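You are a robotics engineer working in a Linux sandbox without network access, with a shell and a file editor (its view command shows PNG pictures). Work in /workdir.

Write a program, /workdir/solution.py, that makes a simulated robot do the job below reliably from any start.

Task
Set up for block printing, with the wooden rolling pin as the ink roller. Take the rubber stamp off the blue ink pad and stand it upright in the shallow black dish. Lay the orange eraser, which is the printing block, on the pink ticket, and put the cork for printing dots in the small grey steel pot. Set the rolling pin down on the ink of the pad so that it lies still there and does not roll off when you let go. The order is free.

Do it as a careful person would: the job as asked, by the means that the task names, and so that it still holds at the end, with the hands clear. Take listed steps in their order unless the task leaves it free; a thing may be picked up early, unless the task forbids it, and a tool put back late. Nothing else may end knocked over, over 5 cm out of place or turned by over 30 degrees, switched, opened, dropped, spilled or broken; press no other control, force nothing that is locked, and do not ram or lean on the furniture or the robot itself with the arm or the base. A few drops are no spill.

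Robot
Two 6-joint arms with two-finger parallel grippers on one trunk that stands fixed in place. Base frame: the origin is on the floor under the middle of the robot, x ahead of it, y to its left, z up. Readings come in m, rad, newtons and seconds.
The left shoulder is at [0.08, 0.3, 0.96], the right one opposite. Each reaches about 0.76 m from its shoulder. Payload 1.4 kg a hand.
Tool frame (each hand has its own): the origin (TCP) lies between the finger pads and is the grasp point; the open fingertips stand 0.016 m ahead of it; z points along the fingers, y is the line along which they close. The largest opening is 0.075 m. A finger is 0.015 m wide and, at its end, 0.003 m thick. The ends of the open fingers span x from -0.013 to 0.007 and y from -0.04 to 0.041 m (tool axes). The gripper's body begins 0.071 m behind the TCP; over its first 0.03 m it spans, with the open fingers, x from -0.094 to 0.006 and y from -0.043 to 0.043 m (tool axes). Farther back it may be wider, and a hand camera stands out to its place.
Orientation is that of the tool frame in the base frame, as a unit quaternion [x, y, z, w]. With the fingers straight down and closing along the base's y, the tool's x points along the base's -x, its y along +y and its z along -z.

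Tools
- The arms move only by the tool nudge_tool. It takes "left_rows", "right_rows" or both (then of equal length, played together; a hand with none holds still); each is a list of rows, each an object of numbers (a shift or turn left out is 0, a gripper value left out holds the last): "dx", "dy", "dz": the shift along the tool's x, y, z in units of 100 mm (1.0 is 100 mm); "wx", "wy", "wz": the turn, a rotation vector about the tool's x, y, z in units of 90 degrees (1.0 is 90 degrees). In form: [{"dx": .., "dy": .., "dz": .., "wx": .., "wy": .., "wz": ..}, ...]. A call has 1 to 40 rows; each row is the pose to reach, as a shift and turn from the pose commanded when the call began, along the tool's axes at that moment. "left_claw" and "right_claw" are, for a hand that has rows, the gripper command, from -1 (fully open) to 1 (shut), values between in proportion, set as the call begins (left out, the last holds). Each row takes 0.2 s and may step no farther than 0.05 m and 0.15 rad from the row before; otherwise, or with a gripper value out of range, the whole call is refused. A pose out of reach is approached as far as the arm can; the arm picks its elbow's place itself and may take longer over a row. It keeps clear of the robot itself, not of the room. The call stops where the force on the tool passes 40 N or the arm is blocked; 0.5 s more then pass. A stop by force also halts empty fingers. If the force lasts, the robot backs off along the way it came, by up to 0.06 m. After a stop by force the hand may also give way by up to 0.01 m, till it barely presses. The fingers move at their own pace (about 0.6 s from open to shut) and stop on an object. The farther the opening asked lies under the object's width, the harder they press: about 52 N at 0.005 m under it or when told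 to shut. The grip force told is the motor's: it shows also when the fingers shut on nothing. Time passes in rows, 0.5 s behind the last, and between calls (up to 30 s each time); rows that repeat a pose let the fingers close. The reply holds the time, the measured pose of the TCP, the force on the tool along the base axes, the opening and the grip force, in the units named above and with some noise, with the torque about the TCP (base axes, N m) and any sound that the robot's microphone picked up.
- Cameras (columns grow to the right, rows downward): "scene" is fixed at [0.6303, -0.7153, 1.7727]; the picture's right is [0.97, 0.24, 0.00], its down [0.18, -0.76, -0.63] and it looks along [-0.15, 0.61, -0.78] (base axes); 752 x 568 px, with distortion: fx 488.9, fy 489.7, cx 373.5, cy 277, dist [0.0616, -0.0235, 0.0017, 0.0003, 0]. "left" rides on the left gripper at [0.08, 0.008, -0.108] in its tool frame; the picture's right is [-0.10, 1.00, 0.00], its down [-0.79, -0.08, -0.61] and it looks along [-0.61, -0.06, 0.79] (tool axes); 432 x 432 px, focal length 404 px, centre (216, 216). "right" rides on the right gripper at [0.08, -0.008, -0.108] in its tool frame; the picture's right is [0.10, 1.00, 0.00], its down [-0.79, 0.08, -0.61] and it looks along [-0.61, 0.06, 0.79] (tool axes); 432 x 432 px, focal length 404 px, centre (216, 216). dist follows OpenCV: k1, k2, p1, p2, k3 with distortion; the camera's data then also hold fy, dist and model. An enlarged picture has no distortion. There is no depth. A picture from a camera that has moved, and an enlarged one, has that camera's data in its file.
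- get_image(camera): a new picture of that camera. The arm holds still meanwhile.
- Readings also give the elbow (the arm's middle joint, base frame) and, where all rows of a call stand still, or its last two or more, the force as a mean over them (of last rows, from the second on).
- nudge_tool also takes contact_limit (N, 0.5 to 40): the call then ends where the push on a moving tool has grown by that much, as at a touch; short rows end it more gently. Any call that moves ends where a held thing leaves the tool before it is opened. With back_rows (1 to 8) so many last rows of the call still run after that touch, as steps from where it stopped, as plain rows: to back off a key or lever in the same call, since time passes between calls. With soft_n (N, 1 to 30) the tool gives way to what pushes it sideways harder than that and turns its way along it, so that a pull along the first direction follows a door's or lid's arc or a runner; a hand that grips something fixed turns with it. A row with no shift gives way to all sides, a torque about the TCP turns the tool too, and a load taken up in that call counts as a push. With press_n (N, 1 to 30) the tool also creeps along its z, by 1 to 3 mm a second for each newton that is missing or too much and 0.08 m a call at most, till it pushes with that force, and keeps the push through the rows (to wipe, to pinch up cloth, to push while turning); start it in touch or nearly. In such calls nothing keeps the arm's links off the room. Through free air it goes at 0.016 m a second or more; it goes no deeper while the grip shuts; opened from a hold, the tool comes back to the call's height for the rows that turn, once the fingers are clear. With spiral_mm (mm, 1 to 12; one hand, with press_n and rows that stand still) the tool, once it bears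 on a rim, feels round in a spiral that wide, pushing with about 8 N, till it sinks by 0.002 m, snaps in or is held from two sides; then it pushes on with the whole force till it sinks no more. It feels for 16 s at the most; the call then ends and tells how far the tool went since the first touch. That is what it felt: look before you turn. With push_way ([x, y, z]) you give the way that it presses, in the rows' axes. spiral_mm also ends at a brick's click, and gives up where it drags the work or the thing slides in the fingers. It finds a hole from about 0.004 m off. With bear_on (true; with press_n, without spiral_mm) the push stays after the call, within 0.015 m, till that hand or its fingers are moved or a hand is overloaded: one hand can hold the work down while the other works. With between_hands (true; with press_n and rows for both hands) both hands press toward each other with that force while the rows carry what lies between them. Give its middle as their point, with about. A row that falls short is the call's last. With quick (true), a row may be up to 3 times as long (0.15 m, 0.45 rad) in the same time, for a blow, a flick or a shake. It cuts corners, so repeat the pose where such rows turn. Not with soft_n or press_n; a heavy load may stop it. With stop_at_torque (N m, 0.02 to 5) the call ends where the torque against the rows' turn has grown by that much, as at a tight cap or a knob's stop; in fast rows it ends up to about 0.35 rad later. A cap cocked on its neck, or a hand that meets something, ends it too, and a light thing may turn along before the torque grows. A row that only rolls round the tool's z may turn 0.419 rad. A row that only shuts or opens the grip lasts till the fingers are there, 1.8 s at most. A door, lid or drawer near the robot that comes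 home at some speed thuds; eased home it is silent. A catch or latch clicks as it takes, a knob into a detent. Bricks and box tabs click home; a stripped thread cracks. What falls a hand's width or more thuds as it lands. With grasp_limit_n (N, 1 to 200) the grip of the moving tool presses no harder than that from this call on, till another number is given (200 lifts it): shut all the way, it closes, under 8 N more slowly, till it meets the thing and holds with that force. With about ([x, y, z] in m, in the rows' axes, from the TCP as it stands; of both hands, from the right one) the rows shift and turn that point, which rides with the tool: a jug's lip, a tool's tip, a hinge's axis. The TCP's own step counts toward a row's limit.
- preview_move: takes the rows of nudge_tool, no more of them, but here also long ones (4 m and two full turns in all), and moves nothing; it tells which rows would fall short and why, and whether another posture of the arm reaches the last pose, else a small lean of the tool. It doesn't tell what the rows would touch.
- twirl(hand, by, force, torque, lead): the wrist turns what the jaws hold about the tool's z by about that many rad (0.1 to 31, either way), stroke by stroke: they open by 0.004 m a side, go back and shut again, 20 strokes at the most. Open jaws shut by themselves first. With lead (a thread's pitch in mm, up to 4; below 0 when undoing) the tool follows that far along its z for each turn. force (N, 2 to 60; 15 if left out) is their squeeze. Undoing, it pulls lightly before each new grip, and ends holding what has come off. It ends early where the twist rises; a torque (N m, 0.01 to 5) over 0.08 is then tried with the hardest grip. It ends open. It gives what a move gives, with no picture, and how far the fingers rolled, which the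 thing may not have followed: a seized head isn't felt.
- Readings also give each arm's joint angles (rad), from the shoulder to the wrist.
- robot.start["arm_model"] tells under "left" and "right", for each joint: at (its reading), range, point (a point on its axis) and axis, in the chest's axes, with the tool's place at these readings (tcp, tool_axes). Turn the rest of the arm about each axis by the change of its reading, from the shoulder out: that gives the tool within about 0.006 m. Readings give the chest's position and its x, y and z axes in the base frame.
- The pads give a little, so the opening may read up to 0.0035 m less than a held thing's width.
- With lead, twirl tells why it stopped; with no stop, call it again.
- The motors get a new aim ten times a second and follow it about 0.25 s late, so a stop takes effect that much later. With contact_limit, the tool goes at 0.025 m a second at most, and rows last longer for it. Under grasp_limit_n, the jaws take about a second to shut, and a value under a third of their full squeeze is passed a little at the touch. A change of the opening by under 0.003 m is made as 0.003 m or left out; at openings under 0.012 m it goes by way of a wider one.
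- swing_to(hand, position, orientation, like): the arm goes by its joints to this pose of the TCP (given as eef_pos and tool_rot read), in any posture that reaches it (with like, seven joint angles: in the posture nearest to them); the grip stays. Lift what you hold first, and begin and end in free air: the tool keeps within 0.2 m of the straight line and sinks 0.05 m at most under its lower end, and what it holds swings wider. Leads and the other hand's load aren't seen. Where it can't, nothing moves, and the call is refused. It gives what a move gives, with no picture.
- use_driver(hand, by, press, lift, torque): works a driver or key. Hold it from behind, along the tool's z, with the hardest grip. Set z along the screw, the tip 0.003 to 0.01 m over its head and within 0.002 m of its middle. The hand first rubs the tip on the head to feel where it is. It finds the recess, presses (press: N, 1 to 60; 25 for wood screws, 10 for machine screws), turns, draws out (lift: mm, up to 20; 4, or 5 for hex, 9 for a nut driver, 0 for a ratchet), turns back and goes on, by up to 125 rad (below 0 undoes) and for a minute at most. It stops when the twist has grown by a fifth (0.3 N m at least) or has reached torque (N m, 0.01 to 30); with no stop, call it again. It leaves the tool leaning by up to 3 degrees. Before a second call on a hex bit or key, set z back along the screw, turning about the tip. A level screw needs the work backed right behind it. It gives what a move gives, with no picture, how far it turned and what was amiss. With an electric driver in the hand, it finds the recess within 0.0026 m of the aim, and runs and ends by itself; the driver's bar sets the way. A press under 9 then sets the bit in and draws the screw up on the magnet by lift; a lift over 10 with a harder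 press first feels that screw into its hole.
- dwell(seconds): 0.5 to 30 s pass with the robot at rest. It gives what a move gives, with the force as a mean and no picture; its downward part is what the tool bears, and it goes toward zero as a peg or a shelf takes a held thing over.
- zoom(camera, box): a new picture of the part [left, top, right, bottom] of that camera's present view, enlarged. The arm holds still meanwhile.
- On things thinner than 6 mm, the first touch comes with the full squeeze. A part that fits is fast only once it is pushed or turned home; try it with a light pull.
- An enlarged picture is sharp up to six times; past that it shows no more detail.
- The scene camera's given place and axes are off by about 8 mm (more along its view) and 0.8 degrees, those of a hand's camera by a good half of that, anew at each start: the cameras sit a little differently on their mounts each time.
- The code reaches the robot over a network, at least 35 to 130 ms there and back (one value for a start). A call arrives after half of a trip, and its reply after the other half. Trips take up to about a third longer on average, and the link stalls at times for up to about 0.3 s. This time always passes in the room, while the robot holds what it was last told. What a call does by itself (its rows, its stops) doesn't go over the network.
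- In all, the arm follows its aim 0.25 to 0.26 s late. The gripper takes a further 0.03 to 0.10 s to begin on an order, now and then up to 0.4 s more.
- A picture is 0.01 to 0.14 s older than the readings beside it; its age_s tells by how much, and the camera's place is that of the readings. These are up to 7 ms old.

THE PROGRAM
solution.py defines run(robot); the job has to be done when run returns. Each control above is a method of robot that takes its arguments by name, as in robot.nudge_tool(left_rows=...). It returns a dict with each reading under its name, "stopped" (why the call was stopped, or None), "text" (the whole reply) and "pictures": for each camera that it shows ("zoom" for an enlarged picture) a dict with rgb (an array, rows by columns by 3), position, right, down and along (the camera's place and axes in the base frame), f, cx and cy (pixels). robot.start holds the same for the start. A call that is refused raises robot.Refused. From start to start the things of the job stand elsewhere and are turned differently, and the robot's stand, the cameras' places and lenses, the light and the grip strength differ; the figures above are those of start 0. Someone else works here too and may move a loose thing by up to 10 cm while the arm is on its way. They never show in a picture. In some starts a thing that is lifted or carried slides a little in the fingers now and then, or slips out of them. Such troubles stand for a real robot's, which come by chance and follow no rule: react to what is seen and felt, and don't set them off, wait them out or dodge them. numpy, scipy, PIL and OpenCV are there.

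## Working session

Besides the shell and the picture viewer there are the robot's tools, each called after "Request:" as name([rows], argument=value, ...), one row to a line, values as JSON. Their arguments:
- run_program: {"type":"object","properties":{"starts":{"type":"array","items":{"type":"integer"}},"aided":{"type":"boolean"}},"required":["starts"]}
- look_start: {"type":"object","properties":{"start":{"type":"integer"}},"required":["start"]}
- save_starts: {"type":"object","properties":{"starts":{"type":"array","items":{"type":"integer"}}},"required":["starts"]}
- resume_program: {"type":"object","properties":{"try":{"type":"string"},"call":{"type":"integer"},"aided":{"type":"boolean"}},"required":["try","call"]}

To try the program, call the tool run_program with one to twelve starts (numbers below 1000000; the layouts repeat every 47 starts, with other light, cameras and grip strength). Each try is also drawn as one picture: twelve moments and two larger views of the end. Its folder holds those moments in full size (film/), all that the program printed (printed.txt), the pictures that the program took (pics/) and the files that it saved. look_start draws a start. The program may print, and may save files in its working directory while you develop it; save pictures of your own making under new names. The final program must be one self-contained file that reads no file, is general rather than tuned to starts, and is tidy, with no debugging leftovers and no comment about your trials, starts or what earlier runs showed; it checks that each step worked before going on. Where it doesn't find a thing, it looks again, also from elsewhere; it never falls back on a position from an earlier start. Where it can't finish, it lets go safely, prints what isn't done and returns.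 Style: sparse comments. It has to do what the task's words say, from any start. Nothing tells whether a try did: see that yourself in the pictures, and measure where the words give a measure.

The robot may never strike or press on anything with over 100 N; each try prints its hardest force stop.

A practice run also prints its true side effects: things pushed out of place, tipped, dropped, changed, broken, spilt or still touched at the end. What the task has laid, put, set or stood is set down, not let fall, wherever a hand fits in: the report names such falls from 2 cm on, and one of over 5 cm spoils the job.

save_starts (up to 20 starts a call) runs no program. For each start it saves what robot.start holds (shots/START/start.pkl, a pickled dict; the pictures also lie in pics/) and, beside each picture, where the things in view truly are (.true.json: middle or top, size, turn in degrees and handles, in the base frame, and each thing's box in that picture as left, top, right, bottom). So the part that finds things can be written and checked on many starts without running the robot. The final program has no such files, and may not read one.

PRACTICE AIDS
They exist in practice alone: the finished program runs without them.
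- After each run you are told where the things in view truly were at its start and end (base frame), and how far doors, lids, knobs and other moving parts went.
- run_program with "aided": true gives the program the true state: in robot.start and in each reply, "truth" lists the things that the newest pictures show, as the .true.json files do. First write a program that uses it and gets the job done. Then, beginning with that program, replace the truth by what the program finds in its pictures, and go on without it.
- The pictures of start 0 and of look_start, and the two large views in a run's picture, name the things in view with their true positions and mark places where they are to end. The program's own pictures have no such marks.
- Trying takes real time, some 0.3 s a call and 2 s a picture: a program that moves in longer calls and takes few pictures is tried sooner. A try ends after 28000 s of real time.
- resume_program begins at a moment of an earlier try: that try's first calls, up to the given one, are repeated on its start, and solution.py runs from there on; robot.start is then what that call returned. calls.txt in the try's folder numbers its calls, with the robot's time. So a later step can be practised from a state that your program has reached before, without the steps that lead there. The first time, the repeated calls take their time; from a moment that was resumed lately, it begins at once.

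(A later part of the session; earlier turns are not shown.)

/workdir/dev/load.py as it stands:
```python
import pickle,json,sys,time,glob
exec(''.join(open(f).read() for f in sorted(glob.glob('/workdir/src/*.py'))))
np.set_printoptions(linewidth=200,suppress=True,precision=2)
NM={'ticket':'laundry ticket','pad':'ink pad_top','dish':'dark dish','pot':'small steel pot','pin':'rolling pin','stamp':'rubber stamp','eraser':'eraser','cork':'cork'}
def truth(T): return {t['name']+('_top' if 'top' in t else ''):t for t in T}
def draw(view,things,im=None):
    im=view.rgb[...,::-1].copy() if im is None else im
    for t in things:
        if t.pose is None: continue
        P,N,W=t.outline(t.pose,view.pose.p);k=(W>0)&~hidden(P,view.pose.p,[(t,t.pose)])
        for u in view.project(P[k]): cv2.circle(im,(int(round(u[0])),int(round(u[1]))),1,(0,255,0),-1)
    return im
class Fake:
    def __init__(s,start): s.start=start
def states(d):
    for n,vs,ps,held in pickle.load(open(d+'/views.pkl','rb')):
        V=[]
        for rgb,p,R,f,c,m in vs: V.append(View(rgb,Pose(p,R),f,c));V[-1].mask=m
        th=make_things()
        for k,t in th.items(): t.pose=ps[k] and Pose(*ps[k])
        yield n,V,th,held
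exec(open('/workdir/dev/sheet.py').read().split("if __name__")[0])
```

```bash
cd /workdir; cat src/g_plan.py
```

```text
# Ways to take each thing: places on it (mm), headings against its long axis and the most skew (degrees),
# width (mm), the lean that is still easy (degrees), and a cost.
GRIPS = {
    "stamp": [([(0, 0, 62)], np.arange(0, 360, 10), 0, 31, 14, 0)],
    "fallen stamp": [([(0, 0, 61)], [heading], 15, 31, 8, 0) for heading in (0, 180)],
    "pin": [([(0, 0, 0)], [0, 180], 0, 55, 20, 0), ([(0, 0, 9)], [0, 180], 0, 55, 20, 2.5)],
    "eraser": [(grid(span(16, 8), [0], [0]), [0, 180], 35, 22, 8, 0), ([(0, 0, 0)], [90, 270], 5, 62, 3, 3)],
    "cork": [(grid(span(10, 5), [0], [0]), [0, 180], 30, 20, 12, 0), ([(0, 0, 0)], [90, 270], 10, 40, 6, 1.5)],
}
GOALS = {"stamp": "dish", "cork": "pot", "eraser": "ticket", "pin": "pad"}
SMALL = ("eraser", "cork")
FLOORS = {"dish": 0.005, "pot": 0.003, "ticket": 0.002, "pad": 0.016}
Move = namedtuple("Move", "cost tool hover gap")
Plan = namedtuple("Plan", "cost arm pick width")


def attitude(heading, lean, tilt):
    """Fingers down, tilted forward about their closing line and leant sideways."""
    return about(UP, heading) @ about(EX, lean) @ about(EY, -tilt) @ DOWN


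def shortfall(value, wanted, scale):
    return (np.maximum(wanted - value, 0) / scale) ** 2


def turning(tool, tools):
    """From 0 for the same attitude to 1 for a half turn."""
    return (3 - (tools.R * tool.R).sum((-2, -1))) / 4


def nearness(points, radii, obstacles):
    free = np.full(points.shape[:-2], 0.05)
    for thing in obstacles:
        if length(points[..., ::5, :] - thing.pose.p).min(initial=1) < thing.radius + 0.1:
            free = np.minimum(free, (thing.distance(points) - radii).min(-1))
    return free


def room(tools, gap, obstacles, fingers_low=True):
    """The free distance round the hand at each pose."""
    points = hand_points(tools, gap)
    height = points[..., 2] - RADII - COUNTER + 0.02 * fingers_low * IN_FINGER
    return np.minimum(height.min(-1), nearness(points, RADII, obstacles))


def grips(thing):
    """Yields the width and the tool poses that take the thing alike, with their openings and costs."""
    kind, axis = (f"fallen {thing.name}", thing.pose.R[:, 2]) if thing.is_upset() else (thing.name, thing.pose.R[:, 0])
    bottom = thing.pose.apply(thing.skin)[:, 2].min()
    tilts = np.r_[-20:40:5, 40:53:2.5] if kind in SMALL else np.r_[-45:71:5]
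    for places, headings, most_skew, width, easy_lean, extra in GRIPS.get(kind, []):
        places = np.array(places) / 1000
        place, heading, skew = grid(np.arange(len(places)), headings, span(most_skew, 5)).T
        centres, skew = thing.pose.apply(places)[place.astype(int)], skew * DEG
        heading = np.arctan2(axis[1], axis[0]) + heading * DEG + skew
        flat = extra + (skew / (20 * DEG)) ** 2 + (places[place.astype(int), 0] / 0.014) ** 2
        for lean, tilt in grid(span(2 * easy_lean, easy_lean / 3), tilts) * DEG:
            R = attitude(heading, lean, tilt)
            spare = 0.024 if thing.name == "stamp" else 0.02 - 0.02 * abs(lean) * (thing.name != "pin")
            gap = np.minimum(width / 1000 / np.cos(skew) + 0.024 * np.tan(abs(skew)) + spare, OPEN)
            tools = Pose(centres - R @ ([0, 0, 0.01] if kind in SMALL else [-0.004, 0, 0]), R)
            lift = bottom + 0.0005 - (hand_points(tools, gap)[..., 2] - RADII)[:, IN_FINGER].min(-1)
            tools = tools.shifted(np.outer(lift if kind in SMALL else np.maximum(lift, 0), UP))
            closing = R[..., 1]
            aside = ((centres - tools.p) * closing).sum(-1) / (1 - closing[:, 2] ** 2)
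            tools = tools.shifted(closing * [1, 1, 0] * aside[:, None])
            yield width / 1000, tools, gap, flat + (lean / (easy_lean * DEG)) ** 2 + (tilt / (45 * DEG)) ** 2


def settled(hold, thing):
    """A thing's pose in the tool's frame once the fingers have centred it and turned it to lie along them."""
    if thing.name == "stamp":
        return hold.shifted(-EY * hold.apply(0.062 * UP[None])[0, 1])
    axis = hold.R[:, 0]
    square = np.sign(axis[1]) * EY if abs(axis[1]) > 0.8 else unit(axis * [1, 0, 1])
    R = turn(np.cross(axis, square)) @ hold.R
    return Pose(hold.p * [1, 0, 1], R)


def resting(thing, spots, turns):
    """The thing's poses for every pair of a spot to rest on and a rotation, with the indices of both."""
    i, j = grid(np.arange(len(spots)), np.arange(len(turns))).T
    depth = (turns[:, 2] @ thing.skin.T).min(-1)
    return Pose(spots[i] - np.outer(depth[j], UP), turns[j]), i, j


def goal_poses(thing, goal, beside):
    """Poses in which the thing may be left on its goal, and their costs."""
    floor = goal.pose.shifted(UP * FLOORS[goal.name])
    if thing.name == "pin":
        offsets = grid(span(0.02, 0.01), span(0.008, 0.008), [0])
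        yaw = span(90, 5) * DEG
        poses, i, j = resting(thing, floor.apply(offsets), about(UP, goal.pose.yaw + yaw))
        cost = (length(offsets / [0.015, 0.007, 1]) ** 2)[i] + 2 * np.hypot(1, yaw[j] / (15 * DEG)) - 2
        cost += shortfall(nearness(poses.apply(thing.skin), 0, beside), 0.009, 0.002)
        k, flip, roll = grid(np.argsort(cost)[:150], [0, 180], span(45, 5)).T
        k = k.astype(int)
        return Pose(poses.p[k], poses.R[k] @ about(UP, flip * DEG) @ about(EX, roll * DEG)), cost[k]
    if thing.name == "stamp":
        offsets = np.vstack([circle(0, 0, 1), circle(0.009, 0)])
        yaw, roll, pitch = grid(np.arange(0, 360, 10), span(6, 6), span(6, 6)).T * DEG
        poses, i, j = resting(thing, floor.apply(offsets), about(UP, yaw) @ about(EX, roll) @ about(EY, pitch))
        return poses, 1.5 * (i > 0) + (np.hypot(roll, pitch)[j] / (4 * DEG)) ** 2
    offsets = grid(span(0.045, 0.015), span(0.024, 0.012), [0])
    yaw, roll, pitch = grid(np.arange(0, 360, 15), span(12, 12), span(10, 10)).T * DEG
    poses, i, j = resting(thing, floor.apply(offsets), about(UP, yaw) @ about(EX, roll) @ about(EY, pitch))
    corners = floor.local(poses.apply(grid([-0.031, 0.031], [-0.011, 0.011], [0])))
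    inside = ([0.0635, 0.038] - abs(corners[..., :2])).min((1, 2))
    return poses, (shortfall(inside, 0.006, 0.007) + (length(offsets)[i] / 0.03) ** 2
                   + (roll[j] / (10 * DEG)) ** 2 + (pitch[j] / (7 * DEG)) ** 2)


def pot_tools(arm, load, pot):
    """Tool poses that hold the cork low in the pot, and their costs."""
    way = pot.pose.p - arm.linkage.points[0]
    heading, lean, tilt, depth = grid(np.arctan2(way[1], way[0]) / DEG + span(110, 22), span(36, 6),
                                      np.arange(-18, 43, 6), [0.02, 0.026, 0.032, 0.038, 0.044]).T
    R = attitude(heading * DEG, lean * DEG, tilt * DEG)
    points = np.concatenate([hand_points(Pose(R=R), 0.03)[:, IN_FINGER], Pose(R=R).apply(load[::4])], 1)
    bottom = points[..., 2].min(1)
    inside = (points[..., 2] < (bottom + depth + 0.004)[:, None])[..., None]
    middle = (np.where(inside, points, -1).max(1) + np.where(inside, points, 1).min(1)) / 2
    tools = Pose(pot.pose.p + np.c_[-middle[:, :2], 0.065 - depth - bottom], R)
    fall = tools.apply(load[::4])[..., 2].min(1) - pot.pose.p[2] - FLOORS["pot"]
    return tools, (np.maximum(fall - 0.014, 0) / 0.008) ** 2 + (np.hypot(lean, tilt) / 30) ** 2


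def pulls(thing, shift):
    """Tool poses with the shut fingertips behind the thing or on its top, their strokes, and their costs."""
    skin, way, axis = thing.pose.apply(thing.skin), unit(shift), thing.pose.R[:, 0]
    top = skin[skin[:, 2] > skin[:, 2].max() - 0.002]
    spots = top.mean(0) + np.outer([0, 0, -0.25, 0.25], axis * [1, 1, 0] * np.ptp(top @ axis))
    spots[0, 2] = skin[:, 2].min()
    spot, side, skew, lean, tilt = grid(range(4), [-1, 1], span(20, 20), np.arange(0, 66, 5), span(50, 10)).T
    R = attitude(np.arctan2(way[1], way[0]) + (90 * side + skew) * DEG, side * lean * DEG, tilt * DEG)
    tips = hand_points(Pose(R=R), 0)[:, :4] - np.outer(RADII[:4], UP)
    lowest = tips[np.arange(len(R)), tips[..., 2].argmin(1)]
    tips = np.where(spot[:, None] > 0, lowest, lowest * UP + R @ [-0.002, 0, 0.008] * [1, 1, 0])
    places, facing = spots[spot.astype(int)] - tips, -side[:, None] * R[..., 1]
    ahead = skin[abs((skin - spots[0]) @ np.cross(UP, way)) < 0.018]
    back = np.where(spot > 0, 0, ((places * facing).sum(-1) - (facing @ ahead.T).min(-1) + 0.01) / (facing @ way))
    slippery = -8 if thing.is_upset() else {"eraser": 5, "cork": 20}[thing.name]
    cost = (lean / 35) ** 2 + (tilt / 35) ** 2 + (skew / 15) ** 2 + np.minimum(spot, 2) / 2
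    cost += np.maximum(np.where(spot > 0, slippery, -slippery), 0)
    return Pose(places - np.outer(back, way) + 0.005 * UP, R), shift + np.outer(0.01 * (spot == 0), way), cost


def best_move(arm, tools, gap, cost, obstacles, rise, load=None, limit=np.inf, floor=None):
    """The cheapest tool pose that the arm reaches with room to spare, on its way in as well."""
    slack = arm.reach(tools)
    stretch = shortfall(slack, 0.024, 0.012) + shortfall(slack, 0.011, 0.003)  # a straight arm is imprecise
    cost = np.where(slack > 0.003, cost + stretch, np.inf)
    gap, order, best = np.broadcast_to(gap, cost.shape), np.argsort(cost), None
    for first in range(0, min(len(order), 1500), 50):
        some = order[first:first + 50]
        some = some[cost[some] < limit]
        if not len(some):
            break
        ends = tools[some]
        inward, closing = unit((arm.linkage.points[0] - ends.p) * [1, 1, 0]), ends.R[..., 1]
        away = np.full_like(inward, np.nan)
        for slant in (0.9, 0.6, 0.4, 0.2, 0):
            way = UP + slant * inward
            way -= closing * (way * closing).sum(-1, keepdims=True)
            way *= rise / way[:, 2:]
            reached = arm.reach(ends.shifted(way)) > np.minimum(slack[some], 0.008) - 0.001
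            away[reached] = way[reached]
        stages = ends.shifted(np.linspace(0, 1, 6)[:, None, None] * np.nan_to_num(away))
        free = room(stages, gap[some], obstacles).min(0)
        if load is not None:
            beside = [thing for thing in obstacles if thing is not floor]
            free = np.minimum(free, nearness(stages.apply(load), 0, beside).min(0))
        total = cost[some] + shortfall(free, 0.009, 0.0035)
        total[(free < 0.002) | np.isnan(away[:, 0])] = np.inf
        i = total.argmin()
        if total[i] < limit:
            limit = total[i]
            best = Move(limit, ends[i], ends[i].shifted(away[i]), gap[some[i]])
    return best


def margin(tools, free, slope, wanted):
    """By how much a path keeps the wanted distance, which it may build up from both ends at a slope."""
    ramps = [length(tools.p - tools.p[end]) * slope + free[end] - 0.004 for end in (0, -1)]
    return (free - np.minimum(np.minimum(*ramps), wanted)).min()


def route(arm, q, gap, obstacles, load=None):
    """Joint waypoints to q, with the shoulder raised just enough to pass over everything."""
    best = -np.inf, None
    ends = arm.tool(np.array([arm.q, q]))
    for level in np.r_[0, ends.p[:, 2].min() + np.r_[0.02:0.13:0.02, 0.16, 0.2]]:
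        lever = length((ends.p - arm.linkage.points[1])[:, :2])
        lifts = np.outer(np.maximum(level - ends.p[:, 2], 0) / lever, SHOULDER)
        corners = np.array([arm.q, arm.q - lifts[0], q - lifts[1], q])
        tools = arm.tool(np.vstack([np.linspace(a, b, n) for a, b, n in zip(corners, corners[1:], (6, 50, 6))]))
        free = room(tools, gap, obstacles, fingers_low=False)
        if load is not None:
            points = tools.apply(load)
            free = np.minimum.reduce([free, nearness(points, 0, obstacles), points[..., 2].min(-1) - COUNTER])
        spare = margin(tools, free, 0.3, 0.022)
        if load is None:
            spare = min(spare, margin(tools, (hand_points(tools, gap)[..., 2] - RADII).min(-1) - COUNTER, 0.5, 0.1))
        if spare > best[0]:
            best = spare, corners[1:]
        if spare > 0:
            break
    return best[1]


class Planner:
    """Chooses grips and releases among the things as they stand."""

    def __init__(self, scene):
        self.scene, self.arms, self.things = scene, scene.arms, scene.things
        self.failed = {name: [] for name in GOALS}

    def obstacles(self, but=None):
        return [thing for thing in self.scene.placed() if thing.name != "ticket" and thing is not but]

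    def onto_goal(self, thing):
        goal = self.things[GOALS[thing.name]]
        if not goal.pose:
            raise Trouble(f"the {goal.name} is not to be found")
        beside = [other for other in self.obstacles(thing) if other is not goal]
        return goal, None if thing.name == "cork" else goal_poses(thing, goal, beside)

    def aside(self, thing):
        """Poses on bare wood from which the thing is easily taken on to its goal, and their costs."""
        goal = self.things[GOALS[thing.name]].pose or thing.pose
        shoulder = min((arm.linkage.points[0] for arm in self.arms), key=lambda p: length(p - goal.p))
        spots = grid(np.arange(0.45, 0.68, 0.02), np.arange(-0.24, 0.3, 0.02), [COUNTER])
        way = (spots - shoulder)[:, :2]
        cost = shortfall(0.47, length(way), 0.08) + (length(spots - thing.pose.p) / 0.25) ** 2
        poses, i, j = resting(thing, spots, about(UP, np.arange(0, 360, 15) * DEG))
        askew = wrap(2 * (poses.yaw - np.arctan2(way[i, 1], way[i, 0]))) / 2
        cost = cost[i] + (askew / (30 * DEG)) ** 2 * (thing.name in SMALL)
        free, edges = self.scene.clearing(thing, poses)
        cost += shortfall(free, 0.035, 0.01) + shortfall(edges, 0.07, 0.018)
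        best = np.argsort(cost)[:400]
        roll, pitch = grid(span(*{"stamp": (6, 6), "eraser": (12, 12)}.get(thing.name, (45, 15))), span(8, 8)).T * DEG
        k, m = grid(best, np.arange(len(roll))).T
        R = poses.R[k] @ about(EX, roll[m]) @ about(EY, pitch[m])
        poses = Pose(spots[i[k]] - np.outer((R[:, 2] @ thing.skin.T).min(-1), UP), R)
        return None, (poses, cost[k] + (pitch[m] / (7 * DEG)) ** 2 + (roll[m] / roll.max()) ** 2)

    def vantage(self, arm, point):
        """A tool pose from which the hand's camera looks down on the point."""
        heading, lean, tilt, distance = grid(np.arange(0, 360, 20), span(30, 15), span(40, 10), [0.2, 0.26]).T
        R = attitude(heading * DEG, lean * DEG, tilt * DEG)
        sight = R @ arm.mount.R @ unit(np.array([0, -0.2, 1]))
        tools = Pose(point - distance[:, None] * sight - R @ arm.mount.p, R)
        cost = (np.arccos(-sight[:, 2]) / (15 * DEG)) ** 2 + distance + shortfall(tools.p[:, 2], COUNTER + 0.12, 0.02)
        return best_move(arm, tools, arm.gap, cost, self.obstacles(), 0.001)

    def shifts(self, thing):
        """Free ways along which to slide the thing, with the costs of where it would then lie."""
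        angle, distance = grid(np.arange(0, 360, 15) * DEG, np.arange(0.03, 0.125, 0.015)).T
        shifts = distance[:, None] * about(UP, angle)[..., 0]
        free, edges = self.scene.clearing(thing, thing.pose.shifted(np.linspace(0.2, 1, 8)[:, None, None] * shifts))
        ends, access = thing.pose.p + shifts, []
        for arm in self.arms:
            way = (ends - arm.linkage.points[0])[:, :2]
            tools = Pose(ends + 0.012 * UP, attitude(np.arctan2(way[:, 1], way[:, 0]), 0, 40 * DEG))
            access.append(shortfall(0.57, length(way), 0.04) + shortfall(room(tools, 0.05, self.obstacles(thing)), 0.012, 0.008))
        cost = np.min(access, 0) + shortfall(free[-1], 0.04, 0.015) + shortfall(edges[-1], 0.07, 0.018) + 10 * distance
        if thing.is_upset() and thing.name in SMALL:
            cost += 20 * (unit(shifts) @ thing.pose.R[:, 0]) ** 2 + (distance / 0.03) ** 2
        order = np.argsort(cost)
        order = order[free.min(0)[order] >= min(0.005, self.scene.clearing(thing, thing.pose)[0])]
        return zip(shifts[order], cost[order])

    def drag(self, thing):
        """How to draw a thing nearer or tip it flat with the shut fingers: arm, move, and stroke."""
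        if self.scene.over("dish", thing.pose.p, -0.02):
            return None
        beside, best, limit = [other for other, _ in self.scene.others(thing)], None, 40
        for shift, worth in self.shifts(thing):
            if worth >= limit:
                break
            tools, strokes, cost = pulls(thing, shift)
            for arm in self.arms:
                slack = np.minimum(arm.reach(tools), arm.reach(tools.shifted(strokes)))
                if not len(able := np.flatnonzero((slack > 0.003) & (worth + cost < limit))):
                    continue
                free = room(tools[able].shifted(np.linspace(0, 1, 9)[:, None, None] * strokes[able]), 0, beside).min(0)
                total = np.where(free > 0.006, worth + cost[able] + shortfall(free, 0.015, 0.005), np.inf)
                if move := self.pick(arm, thing, tools[able], 0, total, limit):
                    best, limit = (arm, move, strokes[length(tools.p - move.tool.p).argmin()]), move.cost
        return best

    def pick(self, arm, thing, tools, gap, cost, limit=np.inf):
        """The best of the grips, shunning the attitudes of those that have failed."""
        rise = {"stamp": 0.045, "pin": 0.055}.get(thing.name, 0.04)
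        cost = cost + sum(4 * (turning(tool, tools) < 0.018) for tool in self.failed[thing.name])
        return best_move(arm, tools, gap, cost, self.obstacles(), rise, limit=limit)

    def place(self, arm, thing, tool, hold, width, target, limit=np.inf):
        """The best release of the held thing at a target: what it goes on, and its poses unless in the pot."""
        (goal, poses), load = target, hold.apply(thing.skin[::3])
        gap = min(width + (0.02 if thing.name == "pin" else 0.012), OPEN)
        if poses is None:
            tools, cost = pot_tools(arm, hold.apply(thing.skin), goal)
            cost = cost + turning(tool, tools)
            return best_move(arm, tools, gap - 0.003, cost, self.obstacles(thing), 0.06, load, limit)
        tools = poses[0] * hold.inverse()
        cost = poses[1] + turning(tool, tools) * (4 if thing.name == "pin" else 1)
        if thing.name == "pin":
            cost = cost + (np.arcsin(tools.R[:, 2, 1]) / (18 * DEG)) ** 2
        rise = 0.045 if thing.name == "stamp" else 0.035
        return best_move(arm, tools, gap, cost, self.obstacles(thing), rise, load, limit, goal)

    def transfer(self, thing, target, limit):
        """The cheapest plan that brings the thing to the target."""
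        options = []
        for width, tools, gap, cost in grips(thing):
            for arm in self.arms:
                reached = arm.reach(tools) > 0.003
                if reached.any():
                    options.append((cost[reached].min(), arm, width, tools, gap, cost))
        best = None
        for bound, arm, width, *grip in sorted(options, key=lambda option: option[0]):
            if bound >= limit:
                break
            if not (pick := self.pick(arm, thing, *grip, limit)):
                continue
            hold = settled(pick.tool.inverse() * thing.pose, thing)
            if place := self.place(arm, thing, pick.tool, hold, width, target, limit - pick.cost):
                limit = pick.cost + place.cost
                best = Plan(limit, arm, pick, width)
        return best
```

```bash
cd /workdir; cat src/h_scene.py
```

```text
PARKED = np.array([-1.85, -0.25, 1.1, 1.2, 1.57, 0])
READY = np.array([0, -0.25, 1.1, 1.2, 1.57, 0])
OUTLOOKS = np.array([[0.3, 0.4, 1, 1.2, 1.3, -1.9], [0.8, 0.5, 1.3, 0.65, 2.4, -0.9], [0.6, 0, 1.5, 1.2, 2.3, -0.6],
                     [-0.1, 0.4, 1, 1.3, 0.7, 0.8], [0.4, 0.3, 1, 1.4, 1.6, 1], [0.5, -0.1, 1.7, 0.7, 1.5, 1.7]])
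FLOOR_SIZES = {"dish": 0.055, "pot": 0.035, "ticket": (0.0635, 0.038), "pad": (0.055, 0.036)}
SURE, STILL_THERE, SCORE = 0.5, 0.38, attrgetter("score")


class Scene:
    """What is known of the counter, and the ways of looking at it."""

    def __init__(self, robot):
        self.robot, self.things = robot, make_things()
        self.arms = [Arm(robot, side) for side in SIDES]
        self.overview = View.of(robot.start["pictures"]["scene"])
        self.twist = np.zeros(6)
        self.first = self.chart = self.bare = self.spots = None
        self.held, self.potted, self.calibrated = None, False, False

    def placed(self):
        return [thing for thing in self.things.values() if thing.pose]

    def others(self, thing):
        return [(other, other.pose) for other in self.placed() if other is not thing]

    def over(self, name, points, margin=0.0):
        """Which points lie over the floor of the dish, the pot, the ticket or the pad's ink."""
        base = self.things[name].pose
        if not base:
            return np.zeros(points.shape[:-1], bool)
        half, flat = np.array(FLOOR_SIZES[name]) - margin, abs(base.local(points)[..., :2])
        return (flat < half).all(-1) if half.size == 2 else length(flat) < half

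    def relief(self, points):
        """The height of the counter, the ticket, the pad, its lid or the dish under each point."""
        height = COUNTER + FLOORS["ticket"] * self.over("ticket", points)
        if pad := self.things["pad"].pose:
            x, y, _ = np.moveaxis(pad.local(points), -1, 0)
            height += (abs(x) < 0.055) * (abs(y - 0.036) < 0.072) * np.where(y < 0.036, 0.014, 0.006)
        if dish := self.things["dish"].pose:
            height += np.interp(length(dish.local(points)[..., :2]), [0.052, 0.071, 0.075], [0.005, 0.032, 0.032], right=0)
        return height

    def rests_on(self, thing, spots):
        """The spots, raised onto what the thing would rest on there."""
        spots = spots.copy()
        if thing.name in GOALS:
            spots[:, 2] = self.relief(spots) + 0.002 * (thing.name == "pin") * self.over("pad", spots)
        return spots

    def bedded(self, thing, pose, eye):
        """A pose of rest on the relief that looks alike from the eye, and how much higher it lies."""
        tilts, rise = turn(grid(span(24, 3), span(24, 3), [0]) * DEG), 0.0
        for _ in range(2):
            middle = pose.apply(thing.skin).mean(0)
            tilted = Pose(middle, tilts) * pose.shifted(-middle)
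            points = tilted.apply(thing.skin)
            lifts = (self.relief(points) - points[..., 2]).max(-1)
            pose = tilted[lifts.argmin()].shifted((eye - middle) / (eye - middle)[2] * lifts.min())
            rise += lifts.min()
        return pose, rise

    def land(self, pose):
        """The held thing has left the hand in this pose; it is expected at rest straight below."""
        thing, self.held = self.held, None
        spot = self.rests_on(thing, np.array([[*pose.p[:2], COUNTER]]))[0]
        thing.pose, thing.last_seen = Pose(spot, about(UP, pose.yaw)) * thing.rests[0], spot
        if self.over("pot", spot, -0.01):
            thing.pose = None

    def lies_on(self, name, base, margin=0.0):
        thing = self.things[name]
        return bool(thing.pose) and thing is not self.held and bool(self.over(base, thing.pose.p, margin))

    def is_done(self, name):
        if name == "cork":
            return self.potted
        thing, margin = self.things[name], {"stamp": 0.025, "eraser": 0.008, "pin": 0.016}[name]
        if not self.lies_on(name, GOALS[name], margin) or thing.pose.R[2, 2] < np.cos(10 * DEG):
            return False
        return name != "eraser" or self.over("ticket", thing.pose.apply(thing.skin)).mean() > 0.75

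    def tile(self, x, y, half):
        """An enlarged part of the scene camera's view, with the arms masked."""
        uv = self.overview.project(grid([x - 0.25, x + 0.25], [y - half, y + half], [COUNTER]))
        size = np.array(self.overview.mask.shape[::-1])
        box = np.r_[uv.min(0).clip(0, size - 60), uv.max(0).clip(60, size)].astype(int).tolist()
        view = View.of(self.robot.zoom(camera="scene", box=box)["pictures"]["zoom"])
        view.pose = view.pose.moved(self.twist)
        for arm in self.arms:
            arm.hide_in(view)
        return view

    def tiles(self):
        return [self.tile(0.6, y, 0.17) for y in (-0.42, -0.14, 0.14, 0.42)]

    def hand_view(self, arm):
        """Takes the hand's picture and corrects the arm's pose by it."""
        q, view = arm.picture(self.robot.get_image(camera=arm.side)["pictures"][arm.side])
        if register(self.chart, view, self.placed(), rough=False):
            arm.drift = view.pose * arm.camera(q).inverse()
        view.pose = arm.drift * arm.camera(q)
        return view

    def clearing(self, thing, poses):
        """How far the thing would lie from other things, and from the counter's edges and clutter."""
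        points = poses.apply(thing.skin[::5])
        edges = sample(self.bare, (points - MAP_CORNER)[..., 1::-1] / MAP_CELL).min(-1)
        return nearness(points, 0, [other for other, _ in self.others(thing)]), edges

    def search(self, thing, views, near=None):
        """The best sighting of the thing, anywhere or within the reach of a shove from a place."""
        spots = self.spots if near is None else self.spots[length((self.spots - near)[:, :2]) < 0.14]
        spots, others = self.rests_on(thing, spots), self.others(thing)
        best, ways = UNSEEN, [thing.rests] + [thing.upsets] * (thing.handled and bool(thing.upsets))

        def rate(pose):
            score, seen, pose = judge(thing, pose, views, sliding(thing, 0.008), others)
            if "new" in views[0].maps and not (thing.pose and length(pose.p - thing.pose.p) < thing.radius):
                score -= 0.2 * (1 - sample(views[0].colour("new"), views[0].project(pose.apply(thing.skin))).mean())
            return Sighting(score * ramp(seen, 0.15, 0.4), seen, pose)

        for rests, view in product(ways, views):
            if rests is thing.upsets and not thing.tumbled and best.score > 0.8 * thing.score:
                break
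            for found in map(rate, candidates(thing, view, spots, rests, others)):
                if len(ways) > 1 and found.score > 0.4:
                    pose, rise = self.bedded(thing, found.pose, view.pose.p)
                    if abs(rise) > 0.002:
                        best = max(best, rate(pose), key=SCORE)
                        found = found._replace(score=found.score - 4 * abs(rise))
                best = max(best, found, key=SCORE)
        return rate(best.pose) if best.score > 0.4 else UNSEEN

    def locate(self, thing, views, anywhere=False):
        """Refits the thing, or finds it elsewhere; it is lost if its place is in sight and empty."""
        stay = judge(thing, thing.pose, views, sliding(thing, 0.005), self.others(thing)) if thing.pose else UNSEEN
        best = stay if stay.seen > 0.3 else UNSEEN
        for near in ([thing.pose.p] if thing.pose else []) + [None] * anywhere:
            if near is not None or best.score < max(0.85 * thing.score, SURE):
                found = self.search(thing, views, near)
                if found.score > max(best.score + 0.03, SURE, 0.75 * thing.score):
                    best = found
        if best.score > STILL_THERE:
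            thing.pose, thing.last_seen = best.pose, best.pose.p
            thing.score = thing.score or best.score
        elif stay.seen > 0.3:
            thing.pose = None

    def loose(self):
        """The things that can be seen where they lie."""
        return [thing for thing in self.things.values()
                if thing is not self.held and not (thing.name == "cork" and self.potted)]

    def update(self, views, wanted):
        """Locates the wanted thing and any that has left its place; tells how far the farthest has moved."""
        moved = 0.0
        for thing in self.loose():
            if not (before := thing.pose):
                continue
            sharp = [view for view in views if view.grain_at(before.p) < 0.0025]
            if thing is not wanted:
                sighting = judge(thing, before, sharp, sliding(thing, 0.005), self.others(thing))
                if sighting.seen < 0.6 or sighting.score > 0.7 * thing.score:
                    continue
            self.locate(thing, views if thing is wanted else sharp)
            if thing is not wanted:
                thing.pose = thing.pose or before
            moved = max(moved, thing.apart(before) if thing.pose else np.inf)
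        return moved

    def locate_all(self, tiles):
        view = mosaic(tiles)
        if self.first:
            view.compare(self.first)
        else:
            self.spots = counter_spots(view)
        for thing in self.loose():
            self.locate(thing, [view], anywhere=True)
        return view

    def draw_map(self, tiles):
        view = self.locate_all(tiles)
        self.first = self.first or view
        self.chart, wood = grain(view, self.placed())
        foreign = cv2.morphologyEx(np.uint8(wood == 0), cv2.MORPH_OPEN, np.ones((7, 7)))
        for thing in self.placed():
            view.hide(thing.pose.apply(thing.skin), 0.012, foreign)
        self.bare = cv2.distanceTransform(1 - foreign, cv2.DIST_L2, 3) * MAP_CELL

    def cork_in_pot(self, view):
        points = grid(span(0.03, 0.002), span(0.03, 0.002), [0.064])
        uv = view.project(self.things["pot"].pose.apply(points[length(points[:, :2]) < 0.03]))
        return np.mean(view.shows(uv) & (sample(view.colour("grey"), uv) < 0.2)) > 0.1

    def calibrate(self):
        tiles = self.tiles()
        self.draw_map(tiles)
        shots, pictures = [], {arm: [] for arm in self.arms}
        for arm in self.arms:
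            arm.follow([READY], 0.035)
            for q in OUTLOOKS:
                arm.follow([q], 0.035)
                pictures[arm].append(self.robot.get_image(camera=arm.side)["pictures"][arm.side])
                q, view = arm.picture(pictures[arm][-1])
                if matches := register(self.chart, view, self.placed(), rough=True):
                    shots.append((arm, q, view, matches))
            arm.follow([READY, PARKED], 0.035)
        self.twist = adjust(tiles[0].pose, self.arms, shots)
        for arm in self.arms:
            arm.find_fingers(pictures[arm])
        for thing in self.things.values():
            thing.pose, thing.score = None, 0.0
        self.first, self.calibrated = None, True
```

```bash
cd /workdir; cat src/i_job.py; cat dev/mk.sh; cat dev/hook.py
```

```text
class Job:
    """The steps of the job, each checked before the next."""

    def __init__(self, robot):
        self.robot, self.scene = robot, Scene(robot)
        self.arms, self.things = self.scene.arms, self.scene.things
        self.planner = Planner(self.scene)
        self.hold = self.empty_bias = None
        self.tries = dict.fromkeys(GOALS, 0)

    def travel(self, arm, q):
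        if abs(arm.q - PARKED).max() < 0.1:
            arm.follow([READY], 0.035)
        held = self.scene.held
        load = self.hold.apply(held.skin[::3]) if held else None
        arm.follow(route(arm, q, arm.gap, self.planner.obstacles(held), load), 0.02 if held else 0.035)

    def park(self, arm):
        if abs(arm.q - PARKED).max() > 0.1:
            self.travel(arm, READY)
            arm.bias, arm.drift = np.zeros(6), Pose()
            arm.follow([PARKED], 0.035)
        if arm.astray:
            arm.swing(PARKED)

    def park_other(self, arm):
        self.park(self.arms[1 - self.arms.index(arm)])

    def survey(self):
        for arm in self.arms:
            self.park(arm)
        self.scene.draw_map(self.scene.tiles())

    def peek(self, point):
        """A hand's picture of the point from above, if a hand gets there."""
        moves = [(move, arm) for arm in self.arms if (move := self.planner.vantage(arm, point))]
        if not moves:
            return None
        move, arm = min(moves, key=lambda item: item[0].cost)
        self.park_other(arm)
        self.travel(arm, arm.joints(move.tool))
        return self.scene.hand_view(arm)

    def check_pot(self, expected):
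        pot = self.things["pot"]
        view = pot.pose and self.peek(pot.pose.p + UP * 0.05)
        if view:
            self.scene.update([view], pot)
        self.scene.potted = self.scene.cork_in_pot(view) if view and pot.pose else expected

    def hunt(self, thing):
        """Looks for a thing with the hands' cameras, from where it was last seen outward."""
        if thing.name == "cork":
            self.check_pot(False)
        points = grid([0.48, 0.66], span(0.45, 0.15), [COUNTER])
        for point in sorted(points, key=lambda p: length(p - thing.last_seen)):
            if thing.pose or thing not in self.scene.loose():
                break
            if view := self.peek(point):
                self.scene.locate(thing, [view], anywhere=True)
        for arm in self.arms:
            self.park(arm)
        if not thing.pose:
            self.scene.first = None

    def check_hold(self, arm, views):
        """Corrects the place of the held thing in the hand, if it has clearly slid."""
        held, tool = self.scene.held, arm.tool(arm.q)
        x, y, z = tool.R.T
        twists = np.array([np.r_[x, 0, 0, 0], np.r_[z, 0, 0, 0], np.r_[0, 0, 0, y / max(held.radius, 0.03)]])
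        same, slid = (judge(held, tool * self.hold, views, twists * reach, self.scene.others(held))
                      for reach in (0.001, 0.014))
        if slid.seen > 0.25 and slid.score > max(same.score + 0.06, SURE):
            self.hold = tool.inverse() * slid.pose
        held.pose = tool * self.hold

    def confirm_held(self, arm):
        thing = self.scene.held
        if thing and arm.gap < 0.008:
            self.scene.land(arm.tool(arm.q) * self.hold)
            thing.tumbled = True
            arm.follow([arm.q - 0.15 * SHOULDER], 0.01)
            raise Trouble(f"the {thing.name} has slipped out")

    def look(self, arm, wanted=None):
        """Looks with the hand and the scene camera; tells how far anything has moved."""
        self.confirm_held(arm)
        tool, held = arm.tool(arm.q), self.scene.held
        if held:
            held.pose = tool * self.hold
        views = [self.scene.hand_view(arm), self.scene.tile(*tool.p[:2], 0.24)]
        if held:
            self.check_hold(arm, views)
        return self.scene.update(views, wanted)

    def confirm_places(self, arm, wanted=None):
        if (moved := self.look(arm, wanted)) > 0.01:
            raise (Misjudged if moved < 0.025 else Trouble)("something is not where it was")

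    def descend(self, arm, hover, tool, stop):
        """Comes in from the hover pose to a height above the tool pose, looking again halfway."""
        way = hover.p - tool.p
        arm.settle(hover, 0.003, 3)
        free = arm.bias
        try:
            arm.settle(tool.shifted(way / 2), 0.0025, 2)
            self.confirm_places(arm)
            arm.settle(tool.shifted(way / way[2] * (stop + 0.008)), 0.0025, 2)
            if arm.settle(tool.shifted(way / way[2] * stop), 0.0015, 3) > 0.0065:
                raise Blocked("something is in the way")
        except Trouble:
            arm.bias = free
            if arm.tool(arm.q).p[2] < hover.p[2]:
                arm.line(hover)
            raise

    def press(self, arm, tool, most=0.015, early=np.inf):
        """Lowers the hand to the pose and on until it is lightly borne, at most so early."""
        height = np.inf
        for depth in np.arange(0.002, most, 0.003):
            arm.line(tool.shifted(-UP * depth), 0.002)
            before, height = height, arm.tool(arm.q).p[2] - tool.p[2]
            if max(0.003 - depth, before - 0.0015) < height < early:
                break

    def approach(self, arm, thing, move):
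        """Brings the hand over the thing; returns the hover and tool poses, corrected by sight."""
        planned, q = thing.pose, arm.joints(move.hover)
        self.park_other(arm)
        arm.grip(move.gap)
        self.travel(arm, q - 0.13 * SHOULDER)
        self.confirm_places(arm)
        self.travel(arm, q)
        self.confirm_places(arm, thing)
        thing.handled, shift = True, thing.shift_from(planned)
        return shift * move.hover, shift * move.tool

    def drag(self, thing, arm, move, stroke):
        hover, tool = self.approach(arm, thing, move)
        self.planner.failed[thing.name].append(tool)
        self.descend(arm, hover, tool, 0)
        self.press(arm, tool.shifted(-UP * 0.005), early=0.003)
        arm.bias = arm.bias + arm.joints(arm.tool(arm.q).shifted(-UP * 0.006)) - arm.q
        arm.line(arm.tool(arm.q).shifted(stroke), 0.004)
        arm.line(arm.tool(arm.q).shifted(UP * 0.045 - 0.01 * unit(stroke)), 0.004)

    def take(self, thing, plan):
        """Grips the thing; returns the move that would put it back."""
        arm, move = plan.arm, plan.pick
        hover, tool = self.approach(arm, thing, move)
        try:
            self.descend(arm, hover, tool, 0.005 if thing.name == "eraser" else 0.002)
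            if thing.name == "eraser":
                self.press(arm, tool, early=0.003)
            arm.grip(0, grasp_limit_n=50 if thing.name == "pin" else 30)
            if not plan.width - 0.007 < arm.gap < plan.width + 0.005:
                raise Blocked(f"the {thing.name} was not gripped")
        except Blocked:
            self.planner.failed[thing.name].append(tool)
            thing.tumbled = True
            arm.grip(move.gap)
            arm.line(hover)
            raise
        tool, thing.tumbled = arm.tool(arm.q), False
        self.scene.held, self.hold, self.empty_bias = thing, settled(tool.inverse() * thing.pose, thing), arm.bias
        return Move(0, tool, tool.shifted(0.6 * (move.hover.p - move.tool.p)), move.gap)

    def line_up(self, arm, thing, target):
        """Carries the thing over its target; returns the release, checked by sight."""
        for _ in range(4):
            goal, poses = target(thing)
            if not (move := self.planner.place(arm, thing, arm.tool(arm.q), self.hold, arm.gap + 0.002, (goal, poses))):
                raise Trouble(f"the {thing.name} cannot be put there as it is held")
            self.travel(arm, arm.joints(move.hover))
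            planned, hold = goal and goal.pose, self.hold
            moved = self.look(arm, goal)
            if moved == np.inf:
                raise Trouble(f"the {goal.name} has gone from its place")
            if moved < 0.01 and length(self.hold.apply(thing.skin) - hold.apply(thing.skin)).max() < 0.012:
                shift = goal.shift_from(planned) if goal else Pose()
                slip = Pose(hold.p - self.hold.p) if poses else Pose()
                return Move(0, shift * move.tool * slip, shift * move.hover * slip, move.gap), not poses
        raise Trouble(f"the {thing.name} could not be lined up")

    def release(self, arm, thing, move):
        if thing.name == "pin":
            arm.unload(self.empty_bias)
            arm.grip(arm.gap + 0.006)
            arm.wait(2)
        arm.grip(move.gap)
        self.scene.land(arm.tool(arm.q) * self.hold)
        if thing.name == "pin":
            arm.wait(2)
        arm.line(move.hover, 0.004)

    def put(self, arm, thing, target):
        move, into_pot = self.line_up(arm, thing, target)
        self.descend(arm, move.hover, move.tool, 0 if into_pot else 0.007)
        if not into_pot:
            self.press(arm, move.tool)
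        self.release(arm, thing, move)
        if into_pot:
            self.check_pot(True)

    def let_go(self, arm, thing, move):
        """Lowers the held thing from the hover pose until it is borne, and opens the hand."""
        with suppress(Trouble):
            self.travel(arm, arm.joints(move.hover))
            arm.settle(move.tool.shifted(UP * 0.007), 0.003, 2)
        with suppress(Trouble):
            tool = arm.tool(arm.q)
            self.press(arm, tool, (tool * self.hold).apply(thing.skin)[:, 2].min() - COUNTER + 0.012)
        self.confirm_held(arm)
        self.release(arm, thing, move)

    def carry(self, arm, thing, target, back):
        """Sets the held thing down at the target or, failing that, aside or where it came from."""
        targets = [target] * 3 + [self.planner.aside]
        with suppress(Trouble):
            arm.settle(back.hover, 0.006, 2)
        while targets:
            target = targets.pop(0)
            try:
                if not self.things[GOALS[thing.name]].pose:
                    self.travel(arm, arm.joints(back.hover))
                    thing.pose = arm.tool(arm.q) * self.hold
                    self.scene.locate_all(self.scene.tiles())
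                return self.put(arm, thing, target)
            except Trouble as trouble:
                if not self.scene.held:
                    raise
                arm.wait(1)
                self.confirm_held(arm)
                print(trouble)
                if isinstance(trouble, Blocked):
                    del targets[:-1]
        self.let_go(arm, thing, back)

    def bring(self, thing):
        """Brings the thing to its goal or, where that is too hard, to a better place first."""
        for needed in (self.things[GOALS[thing.name]], thing):
            if not needed.pose:
                self.hunt(needed)
            if self.scene.is_done(thing.name):
                return
            if not needed.pose:
                self.tries[thing.name] += 2
                raise Trouble(f"the {needed.name} is not to be found")
        target = self.planner.onto_goal
        plan = self.planner.transfer(thing, target(thing), 20)
        if not plan or plan.cost > 7:
            if relay := self.planner.transfer(thing, self.planner.aside(thing), plan.cost - 3 if plan else 30):
                plan, target = relay, self.planner.aside
        awkward = not plan or (plan.pick.cost > 5 and self.tries[thing.name] < 3)
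        if awkward and (thing.name in SMALL or (thing.is_upset() and not plan)) and (way := self.planner.drag(thing)):
            return self.drag(thing, *way)
        if not plan:
            if view := self.peek(thing.pose.p):
                self.scene.update([view], thing)
            raise Trouble(f"the {thing.name} is out of reach")
        self.carry(plan.arm, thing, target, self.take(thing, plan))

    def next_thing(self):
        todo = [name for name in GOALS if not self.scene.is_done(name) and self.tries[name] < 8]
        if self.scene.lies_on("stamp", "pad"):
            todo = [name for name in todo if name != "pin"]
        return min(todo, key=lambda name: self.tries[name] // 3, default=None)

    def all_still(self):
        pin = self.things["pin"]
        before = pin.pose
        self.arms[0].wait(5)
        self.survey()
        return not self.next_thing() and not (before and pin.pose and pin.apart(before) > 0.004)

    def prepare(self):
        for arm in self.arms:
            arm.line(arm.tool(arm.q).shifted([-0.02, 0, max(0.0, 1.025 - arm.reading.p[2])]), 0.03)
            arm.follow([PARKED], 0.035)
            arm.swing(PARKED)
        self.scene.calibrate()

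    def work(self):
        for _ in range(40):
            try:
                if not self.scene.calibrated:
                    self.prepare()
                self.survey()
                if name := self.next_thing():
                    self.tries[name] += 1
                    try:
                        self.bring(self.things[name])
                    except Misjudged:
                        self.bring(self.things[name])
                elif self.all_still():
                    return
            except Trouble as trouble:
                print(trouble)
                if self.scene.held:
                    return


def run(robot):
    job = Job(robot)
    job.work()
    for name, goal in GOALS.items():
        if not job.scene.is_done(name):
            print(f"not done: the {name} is not in its place ({goal})")
#!/bin/bash
# mk.sh [extra files]: development build
cd /workdir; cat src/*.py "$@" dev/hook.py > solution.py; python3 -m py_compile solution.py


import pickle as _pk, time as _tm
np.set_printoptions(linewidth=200,suppress=True,precision=1)
_V=[];_R=[None];_LOG=[]
def _say(*a): _LOG.append(' '.join(map(str,(f"{_R[0].last['time']:.0f}s #{_R[0].n}",)+a)))
class Logged:
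    def __init__(s,r): s._r=r;s.start=r.start;s.Refused=r.Refused;s.log=[('start',{},r.start)];s.last=r.start;s.n=0;s.truth={}
    def __getattr__(s,n):
        f=getattr(s._r,n)
        def g(**k):
            r=f(**k);s.log.append((n,k,r));s.n+=1
            if 'time' in r:s.last=r
            if r.get('stopped'):_say('STOPPED',r['stopped'])
            for t in r.get('truth',[]):s.truth[t['name']+('_top' if 'top' in t else '')]=t
            return r
        return g
def _ang(R):
    lean=np.arcsin(R[2,1]);h=np.arctan2(-R[0,1],R[1,1]);M=about(EX,-lean)@about(UP,-h)@R@DOWN
    return f'h{h/DEG:.0f} l{lean/DEG:.0f} t{-np.arctan2(M[0,2],M[0,0])/DEG:.0f}'
def _wrap(cls,name,before=None,after=None):
    f=getattr(cls,name)
    def g(*a,**k):
        x=None
        try:x=before(*a,**k) if before else None
        except Exception as e:_say('HOOK',name,repr(e))
        r=f(*a,**k)
        try:after and after(r,x,*a,**k)
        except Exception as e:_say('HOOK',name,repr(e))
        return r
    setattr(cls,name,g)
def _draw(view,things):
    im=view.rgb[...,::-1].copy();im[view.mask==0]=im[view.mask==0]*.7+np.array([40,0,40])
    for t in things:
        P,N,W=t.outline(t.pose,view.pose.p);k=(W>0)&~hidden(P,view.pose.p,[(t,t.pose)])&(view.pose.local(P)[:,2]>.02)
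        for u in view.project(P[k]): cv2.circle(im,(int(round(u[0])),int(round(u[1]))),1,(0,255,0),-1)
    return im
_J={};_judge=judge
def judge(thing,*a):
    r=_judge(thing,*a);_J.setdefault(thing.name,[]).append(r);return r
def _upd(r,x,s,views,*a,**k):
    _say('  see',' '.join(f"{n[:3]} {v[0].score:.2f}/{v[0].seen:.1f}"+(f">{max(z.score for z in v[1:]):.2f}" if v[1:] else '') for n,v in _J.items() if v[0].seen>0 or v[1:]),f'moved {r*1e3:.0f}','UPSET '+str(u) if (u:=[t.name for t in s.placed() if t.is_upset()]) else '','LOST '+str(m) if (m:=[n for n,t in s.things.items() if not t.pose and t in s.loose()]) else '');_J.clear()
    ims=[_draw(v,s.placed()) for v in views];ims=[cv2.resize(i,(i.shape[1]*480//i.shape[0],480)) if i.shape[1]<1000 else i[60:620] for i in ims]
    _V.append((_R[0].n,[(v.rgb,v.pose.p,v.pose.R,v.focal,v.centre,v.mask) for v in views],{n:t.pose and (t.pose.p,t.pose.R) for n,t in s.things.items()},s.held and s.held.name))
    cv2.imwrite(f'see{_R[0].n:03d}.jpg',np.hstack(ims))
_wrap(Scene,'update',None,_upd)
_wrap(Scene,'locate_all',None,lambda r,x,s,t:_upd(0,x,s,[r]))
_wrap(Job,'peek',None,lambda r,x,s,p:_say('PEEK',p*1e3,bool(r)))
_reg=register
def register(chart,view,things,rough):
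    p=view.pose;r=_reg(chart,view,things,rough);m=Pose([0,0,.135])
    if not rough or not r:_say('  reg',len(r[0]) if r else None,(p*m).twist_to(view.pose*m)*np.repeat([1e3,1/DEG],3))
    return r
_wrap(Scene,'calibrate',None,lambda r,x,s:_say('calibrated tips',[a.tip.p*1e3 for a in s.arms]))
_wrap(Job,'take',lambda s,t,p:_say('TAKE',t.name,p.arm.side,f'{p.pick.cost:.1f}/{p.cost:.1f}',_ang(p.pick.tool.R),p.pick.tool.p*1e3,f'gap {p.pick.gap*1e3:.0f}'),lambda r,x,s,t,p:_say('  gripped gap',p.arm.gap,'hold',s.hold.p*1e3))
_wrap(Planner,'drag',None,lambda r,x,s,t:r and _say('DRAG',t.name,r[0].side,f'{r[1].cost:.1f}',_ang(r[1].tool.R),r[1].tool.p*1e3,r[2]*1e3))
_wrap(Arm,'unload',lambda a,b:a.tool(a.q).p,lambda r,x,a,b:_say('  unload shift',(a.tool(a.q).p-x)*1e3))
_wrap(Job,'put',lambda s,a,t,g:_say('PUT',g.__name__))
_wrap(Job,'descend',None,lambda r,x,s,a,h,t,stop:_say('  down',_ang(t.R),f'stop {stop*1e3:.0f} at',(a.tool(a.q).p-t.p)*1e3))
_wrap(Job,'press',None,lambda r,x,s,a,t,*m,**k:_say('  pressed at',(a.tool(a.q).p-t.p)*1e3,'aim',round((a.tool(a.target).p-t.p)[2]*1e3),'F',_R[0].last[a.side+'_ft_force']))
_wrap(Arm,'grip',lambda a,*k,**o:a.tool(a.q).p,lambda r,x,a,g,**o:_say(f'  grip {g*1e3:.0f} ->',a.gap*1e3,'shift',(a.tool(a.q).p-x)*1e3))
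_wrap(Job,'look',lambda s,a,*t:s.hold,lambda r,x,s,a,*t:s.scene.held and x is not s.hold and _say('  slid',x.twist_to(s.hold)*np.repeat([1e3,1/DEG],3)))
_print=print
def print(*a): _say('PRINT',*a);_print(*a)
_run=run
def run(robot):
    r=_R[0]=Logged(robot);t=_tm.time();c=_tm.process_time()
    try:_run(r)
    except Exception as e:
        import traceback;_print('CRASH',repr(e),[f'{f.name}:{f.lineno}' for f in traceback.extract_tb(e.__traceback__)][-5:])
    finally:
        _print('real',round(_tm.time()-t),'cpu',round(_tm.process_time()-c),'sim',r.last['time'],'calls',r.n);_pk.dump(r.log,open('log.pkl','wb'))
        _pk.dump(_V,open('views.pkl','wb'))
        open('trace.txt','w').write('\n'.join(_LOG)+'\n')
_line=Arm.line;_settle=Arm.settle
def _st(s,pose,*a):
    E=[]
    def line(p,*k): _line(s,p,*k);E.append(round(length(s.tool(s.q).p-pose.p)*1e3,1))
    s.line=line
    try:return _settle(s,pose,*a)
    finally:
        del s.line;_say('  settle',*E)
Arm.settle=_st
```

```bash
cd /workdir; cat dev/crop.py; cat dev/te.py; grep -n "" runs/024_start333/trace.txt 2>/dev/null | sed -n 1,5p; cat dev/tr.sh; ls runs/024_start333 | head -30
```

```text
exec(open('dev/load.py').read())
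# crop.py RUN:N:x:y ...  crops of the views round a point
ims=[]
for a in sys.argv[1:]:
    d,n,x,y=a.split(':');c=np.array([float(x),float(y),COUNTER+.02])
    for k,V,th,held in states('runs/'+d):
        if k!=int(n):continue
        for v in V:
            im=draw(v,[t for t in th.values() if t.pose]);u=v.project(c[None])[0];h=v.focal*.11/length(c-v.pose.p);s=360/(2*h)
            M=np.array([[s,0,180-s*u[0]],[0,s,180-s*u[1]]]);o=cv2.warpAffine(im,M,(360,360),flags=cv2.INTER_CUBIC);cv2.putText(o,f'{d[-3:]} {n}',(3,14),0,.5,(0,255,255),1);ims.append(o)
while len(ims)%4:ims.append(ims[0]*0)
cv2.imwrite('dev/s.png',np.vstack([np.hstack(ims[i:i+4]) for i in range(0,len(ims),4)]))
exec(open('dev/load.py').read())
start=pickle.load(open('shots/0/start.pkl','rb'))
ims=[]
for a in sys.argv[1:]:
    d,n,x,y,yaw=a.split(':')
    for k,V,th,held in states('runs/'+d):
        if k!=int(n):continue
        t=th['eraser'];others=[(o,o.pose) for o in th.values() if o.pose and o is not t]
        for nm,rest in (('flat',t.rests[0]),('side',t.upsets[0])):
            best=None
            for dx,dy,dyaw in grid(span(.01,.01),span(.01,.01),span(15,15)):
                p=Pose([float(x)+dx,float(y)+dy,COUNTER+.002],about(UP,(float(yaw)+dyaw)*DEG))*rest
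                s=judge(t,p,V,sliding(t,.008),others)
                if not best or s.score>best.score:best=s
            e=fit(t,best.pose,V,sliding(t,.001),others)[1]
            print(a,nm,f'{best.score:.2f} edges {e:.2f}',best.pose.p*1e3,round(best.pose.yaw/DEG))
            t.pose=best.pose
            v=V[0];im=draw(v,[]);c=t.pose.p;u=v.project(c[None])[0];h=v.focal*.07/length(c-v.pose.p);s=360/(2*h)
            M=np.array([[s,0,180-s*u[0]],[0,s,180-s*u[1]]]);o=cv2.warpAffine(im,M,(360,360),flags=cv2.INTER_CUBIC)
            P,N,W=t.outline(t.pose,v.pose.p);kk=(W>0)&~hidden(P,v.pose.p,[(t,t.pose)])
            for w in v.project(P[kk])@M[:,:2].T+M[:,2]:cv2.circle(o,(int(w[0]),int(w[1])),1,(0,255,0),-1)
            ims.append(o)
        for c in ('orange','grey'):ims.append(cv2.warpAffine(np.uint8(np.dstack([v.colour(c)*255]*3)),M,(360,360)))
cv2.imwrite('dev/s.png',np.vstack([np.hstack(ims[i:i+4]) for i in range(0,len(ims),4)]))
1:18s #12   see tic 0.95/1.0>0.95 pad 0.74/1.0>0.74 dis 0.77/1.0>0.77 pot 0.79/1.0>0.79 pin 0.63/1.0>0.63 sta 0.72/1.0>0.72 era 0.57/1.0>0.60 cor 0.53/1.0>0.64 moved 0  
2:119s #48 calibrated tips [array([ 0.7, -2.4, -1.7]), array([-1.2, -0.7, -1.4])]
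3:119s #52   see tic 0.95/1.0>0.95 pad 0.68/1.0>0.75 dis 0.78/1.0>0.78 pot 0.74/1.0>0.74 pin 0.66/1.0>0.66 sta 0.75/1.0>0.75 era 0.57/1.0>0.59 cor 0.54/1.0>0.64 moved 0  
4:119s #52 TAKE stamp right 1.2/1.3 h-29 l0 t50 [ 515.6 -115.8  982.9] gap 55
5:125s #53   grip 55 -> 55.0 shift [-0.4  0.1  0.1]
#!/bin/bash
# tr.sh RUNDIR [lines]: short trace
grep -E "TAKE|TESTSLIP|DRAG|PRINT|STOP|UPSET|LOST|slid" /workdir/runs/$1/trace.txt | sed -E 's/see .* moved/moved/; s/ +/ /g' | cut -c1-100 | awk '{k=$0; sub(/^[0-9]+s #[0-9]+ (moved [0-9]+ )?/,"",k); if(k!=p)print; p=k}' | head -${2:-40}
calls.txt
film
film.png
log.pkl
pics
printed.txt
see012.jpg
see052.jpg
see058.jpg
see061.jpg
see065.jpg
see074.jpg
see080.jpg
see096.jpg
see102.jpg
see105.jpg
see110.jpg
see118.jpg
see123.jpg
see130.jpg
see138.jpg
see144.jpg
see147.jpg
see151.jpg
see154.jpg
see161.jpg
see177.jpg
see183.jpg
see186.jpg
see191.jpg
```

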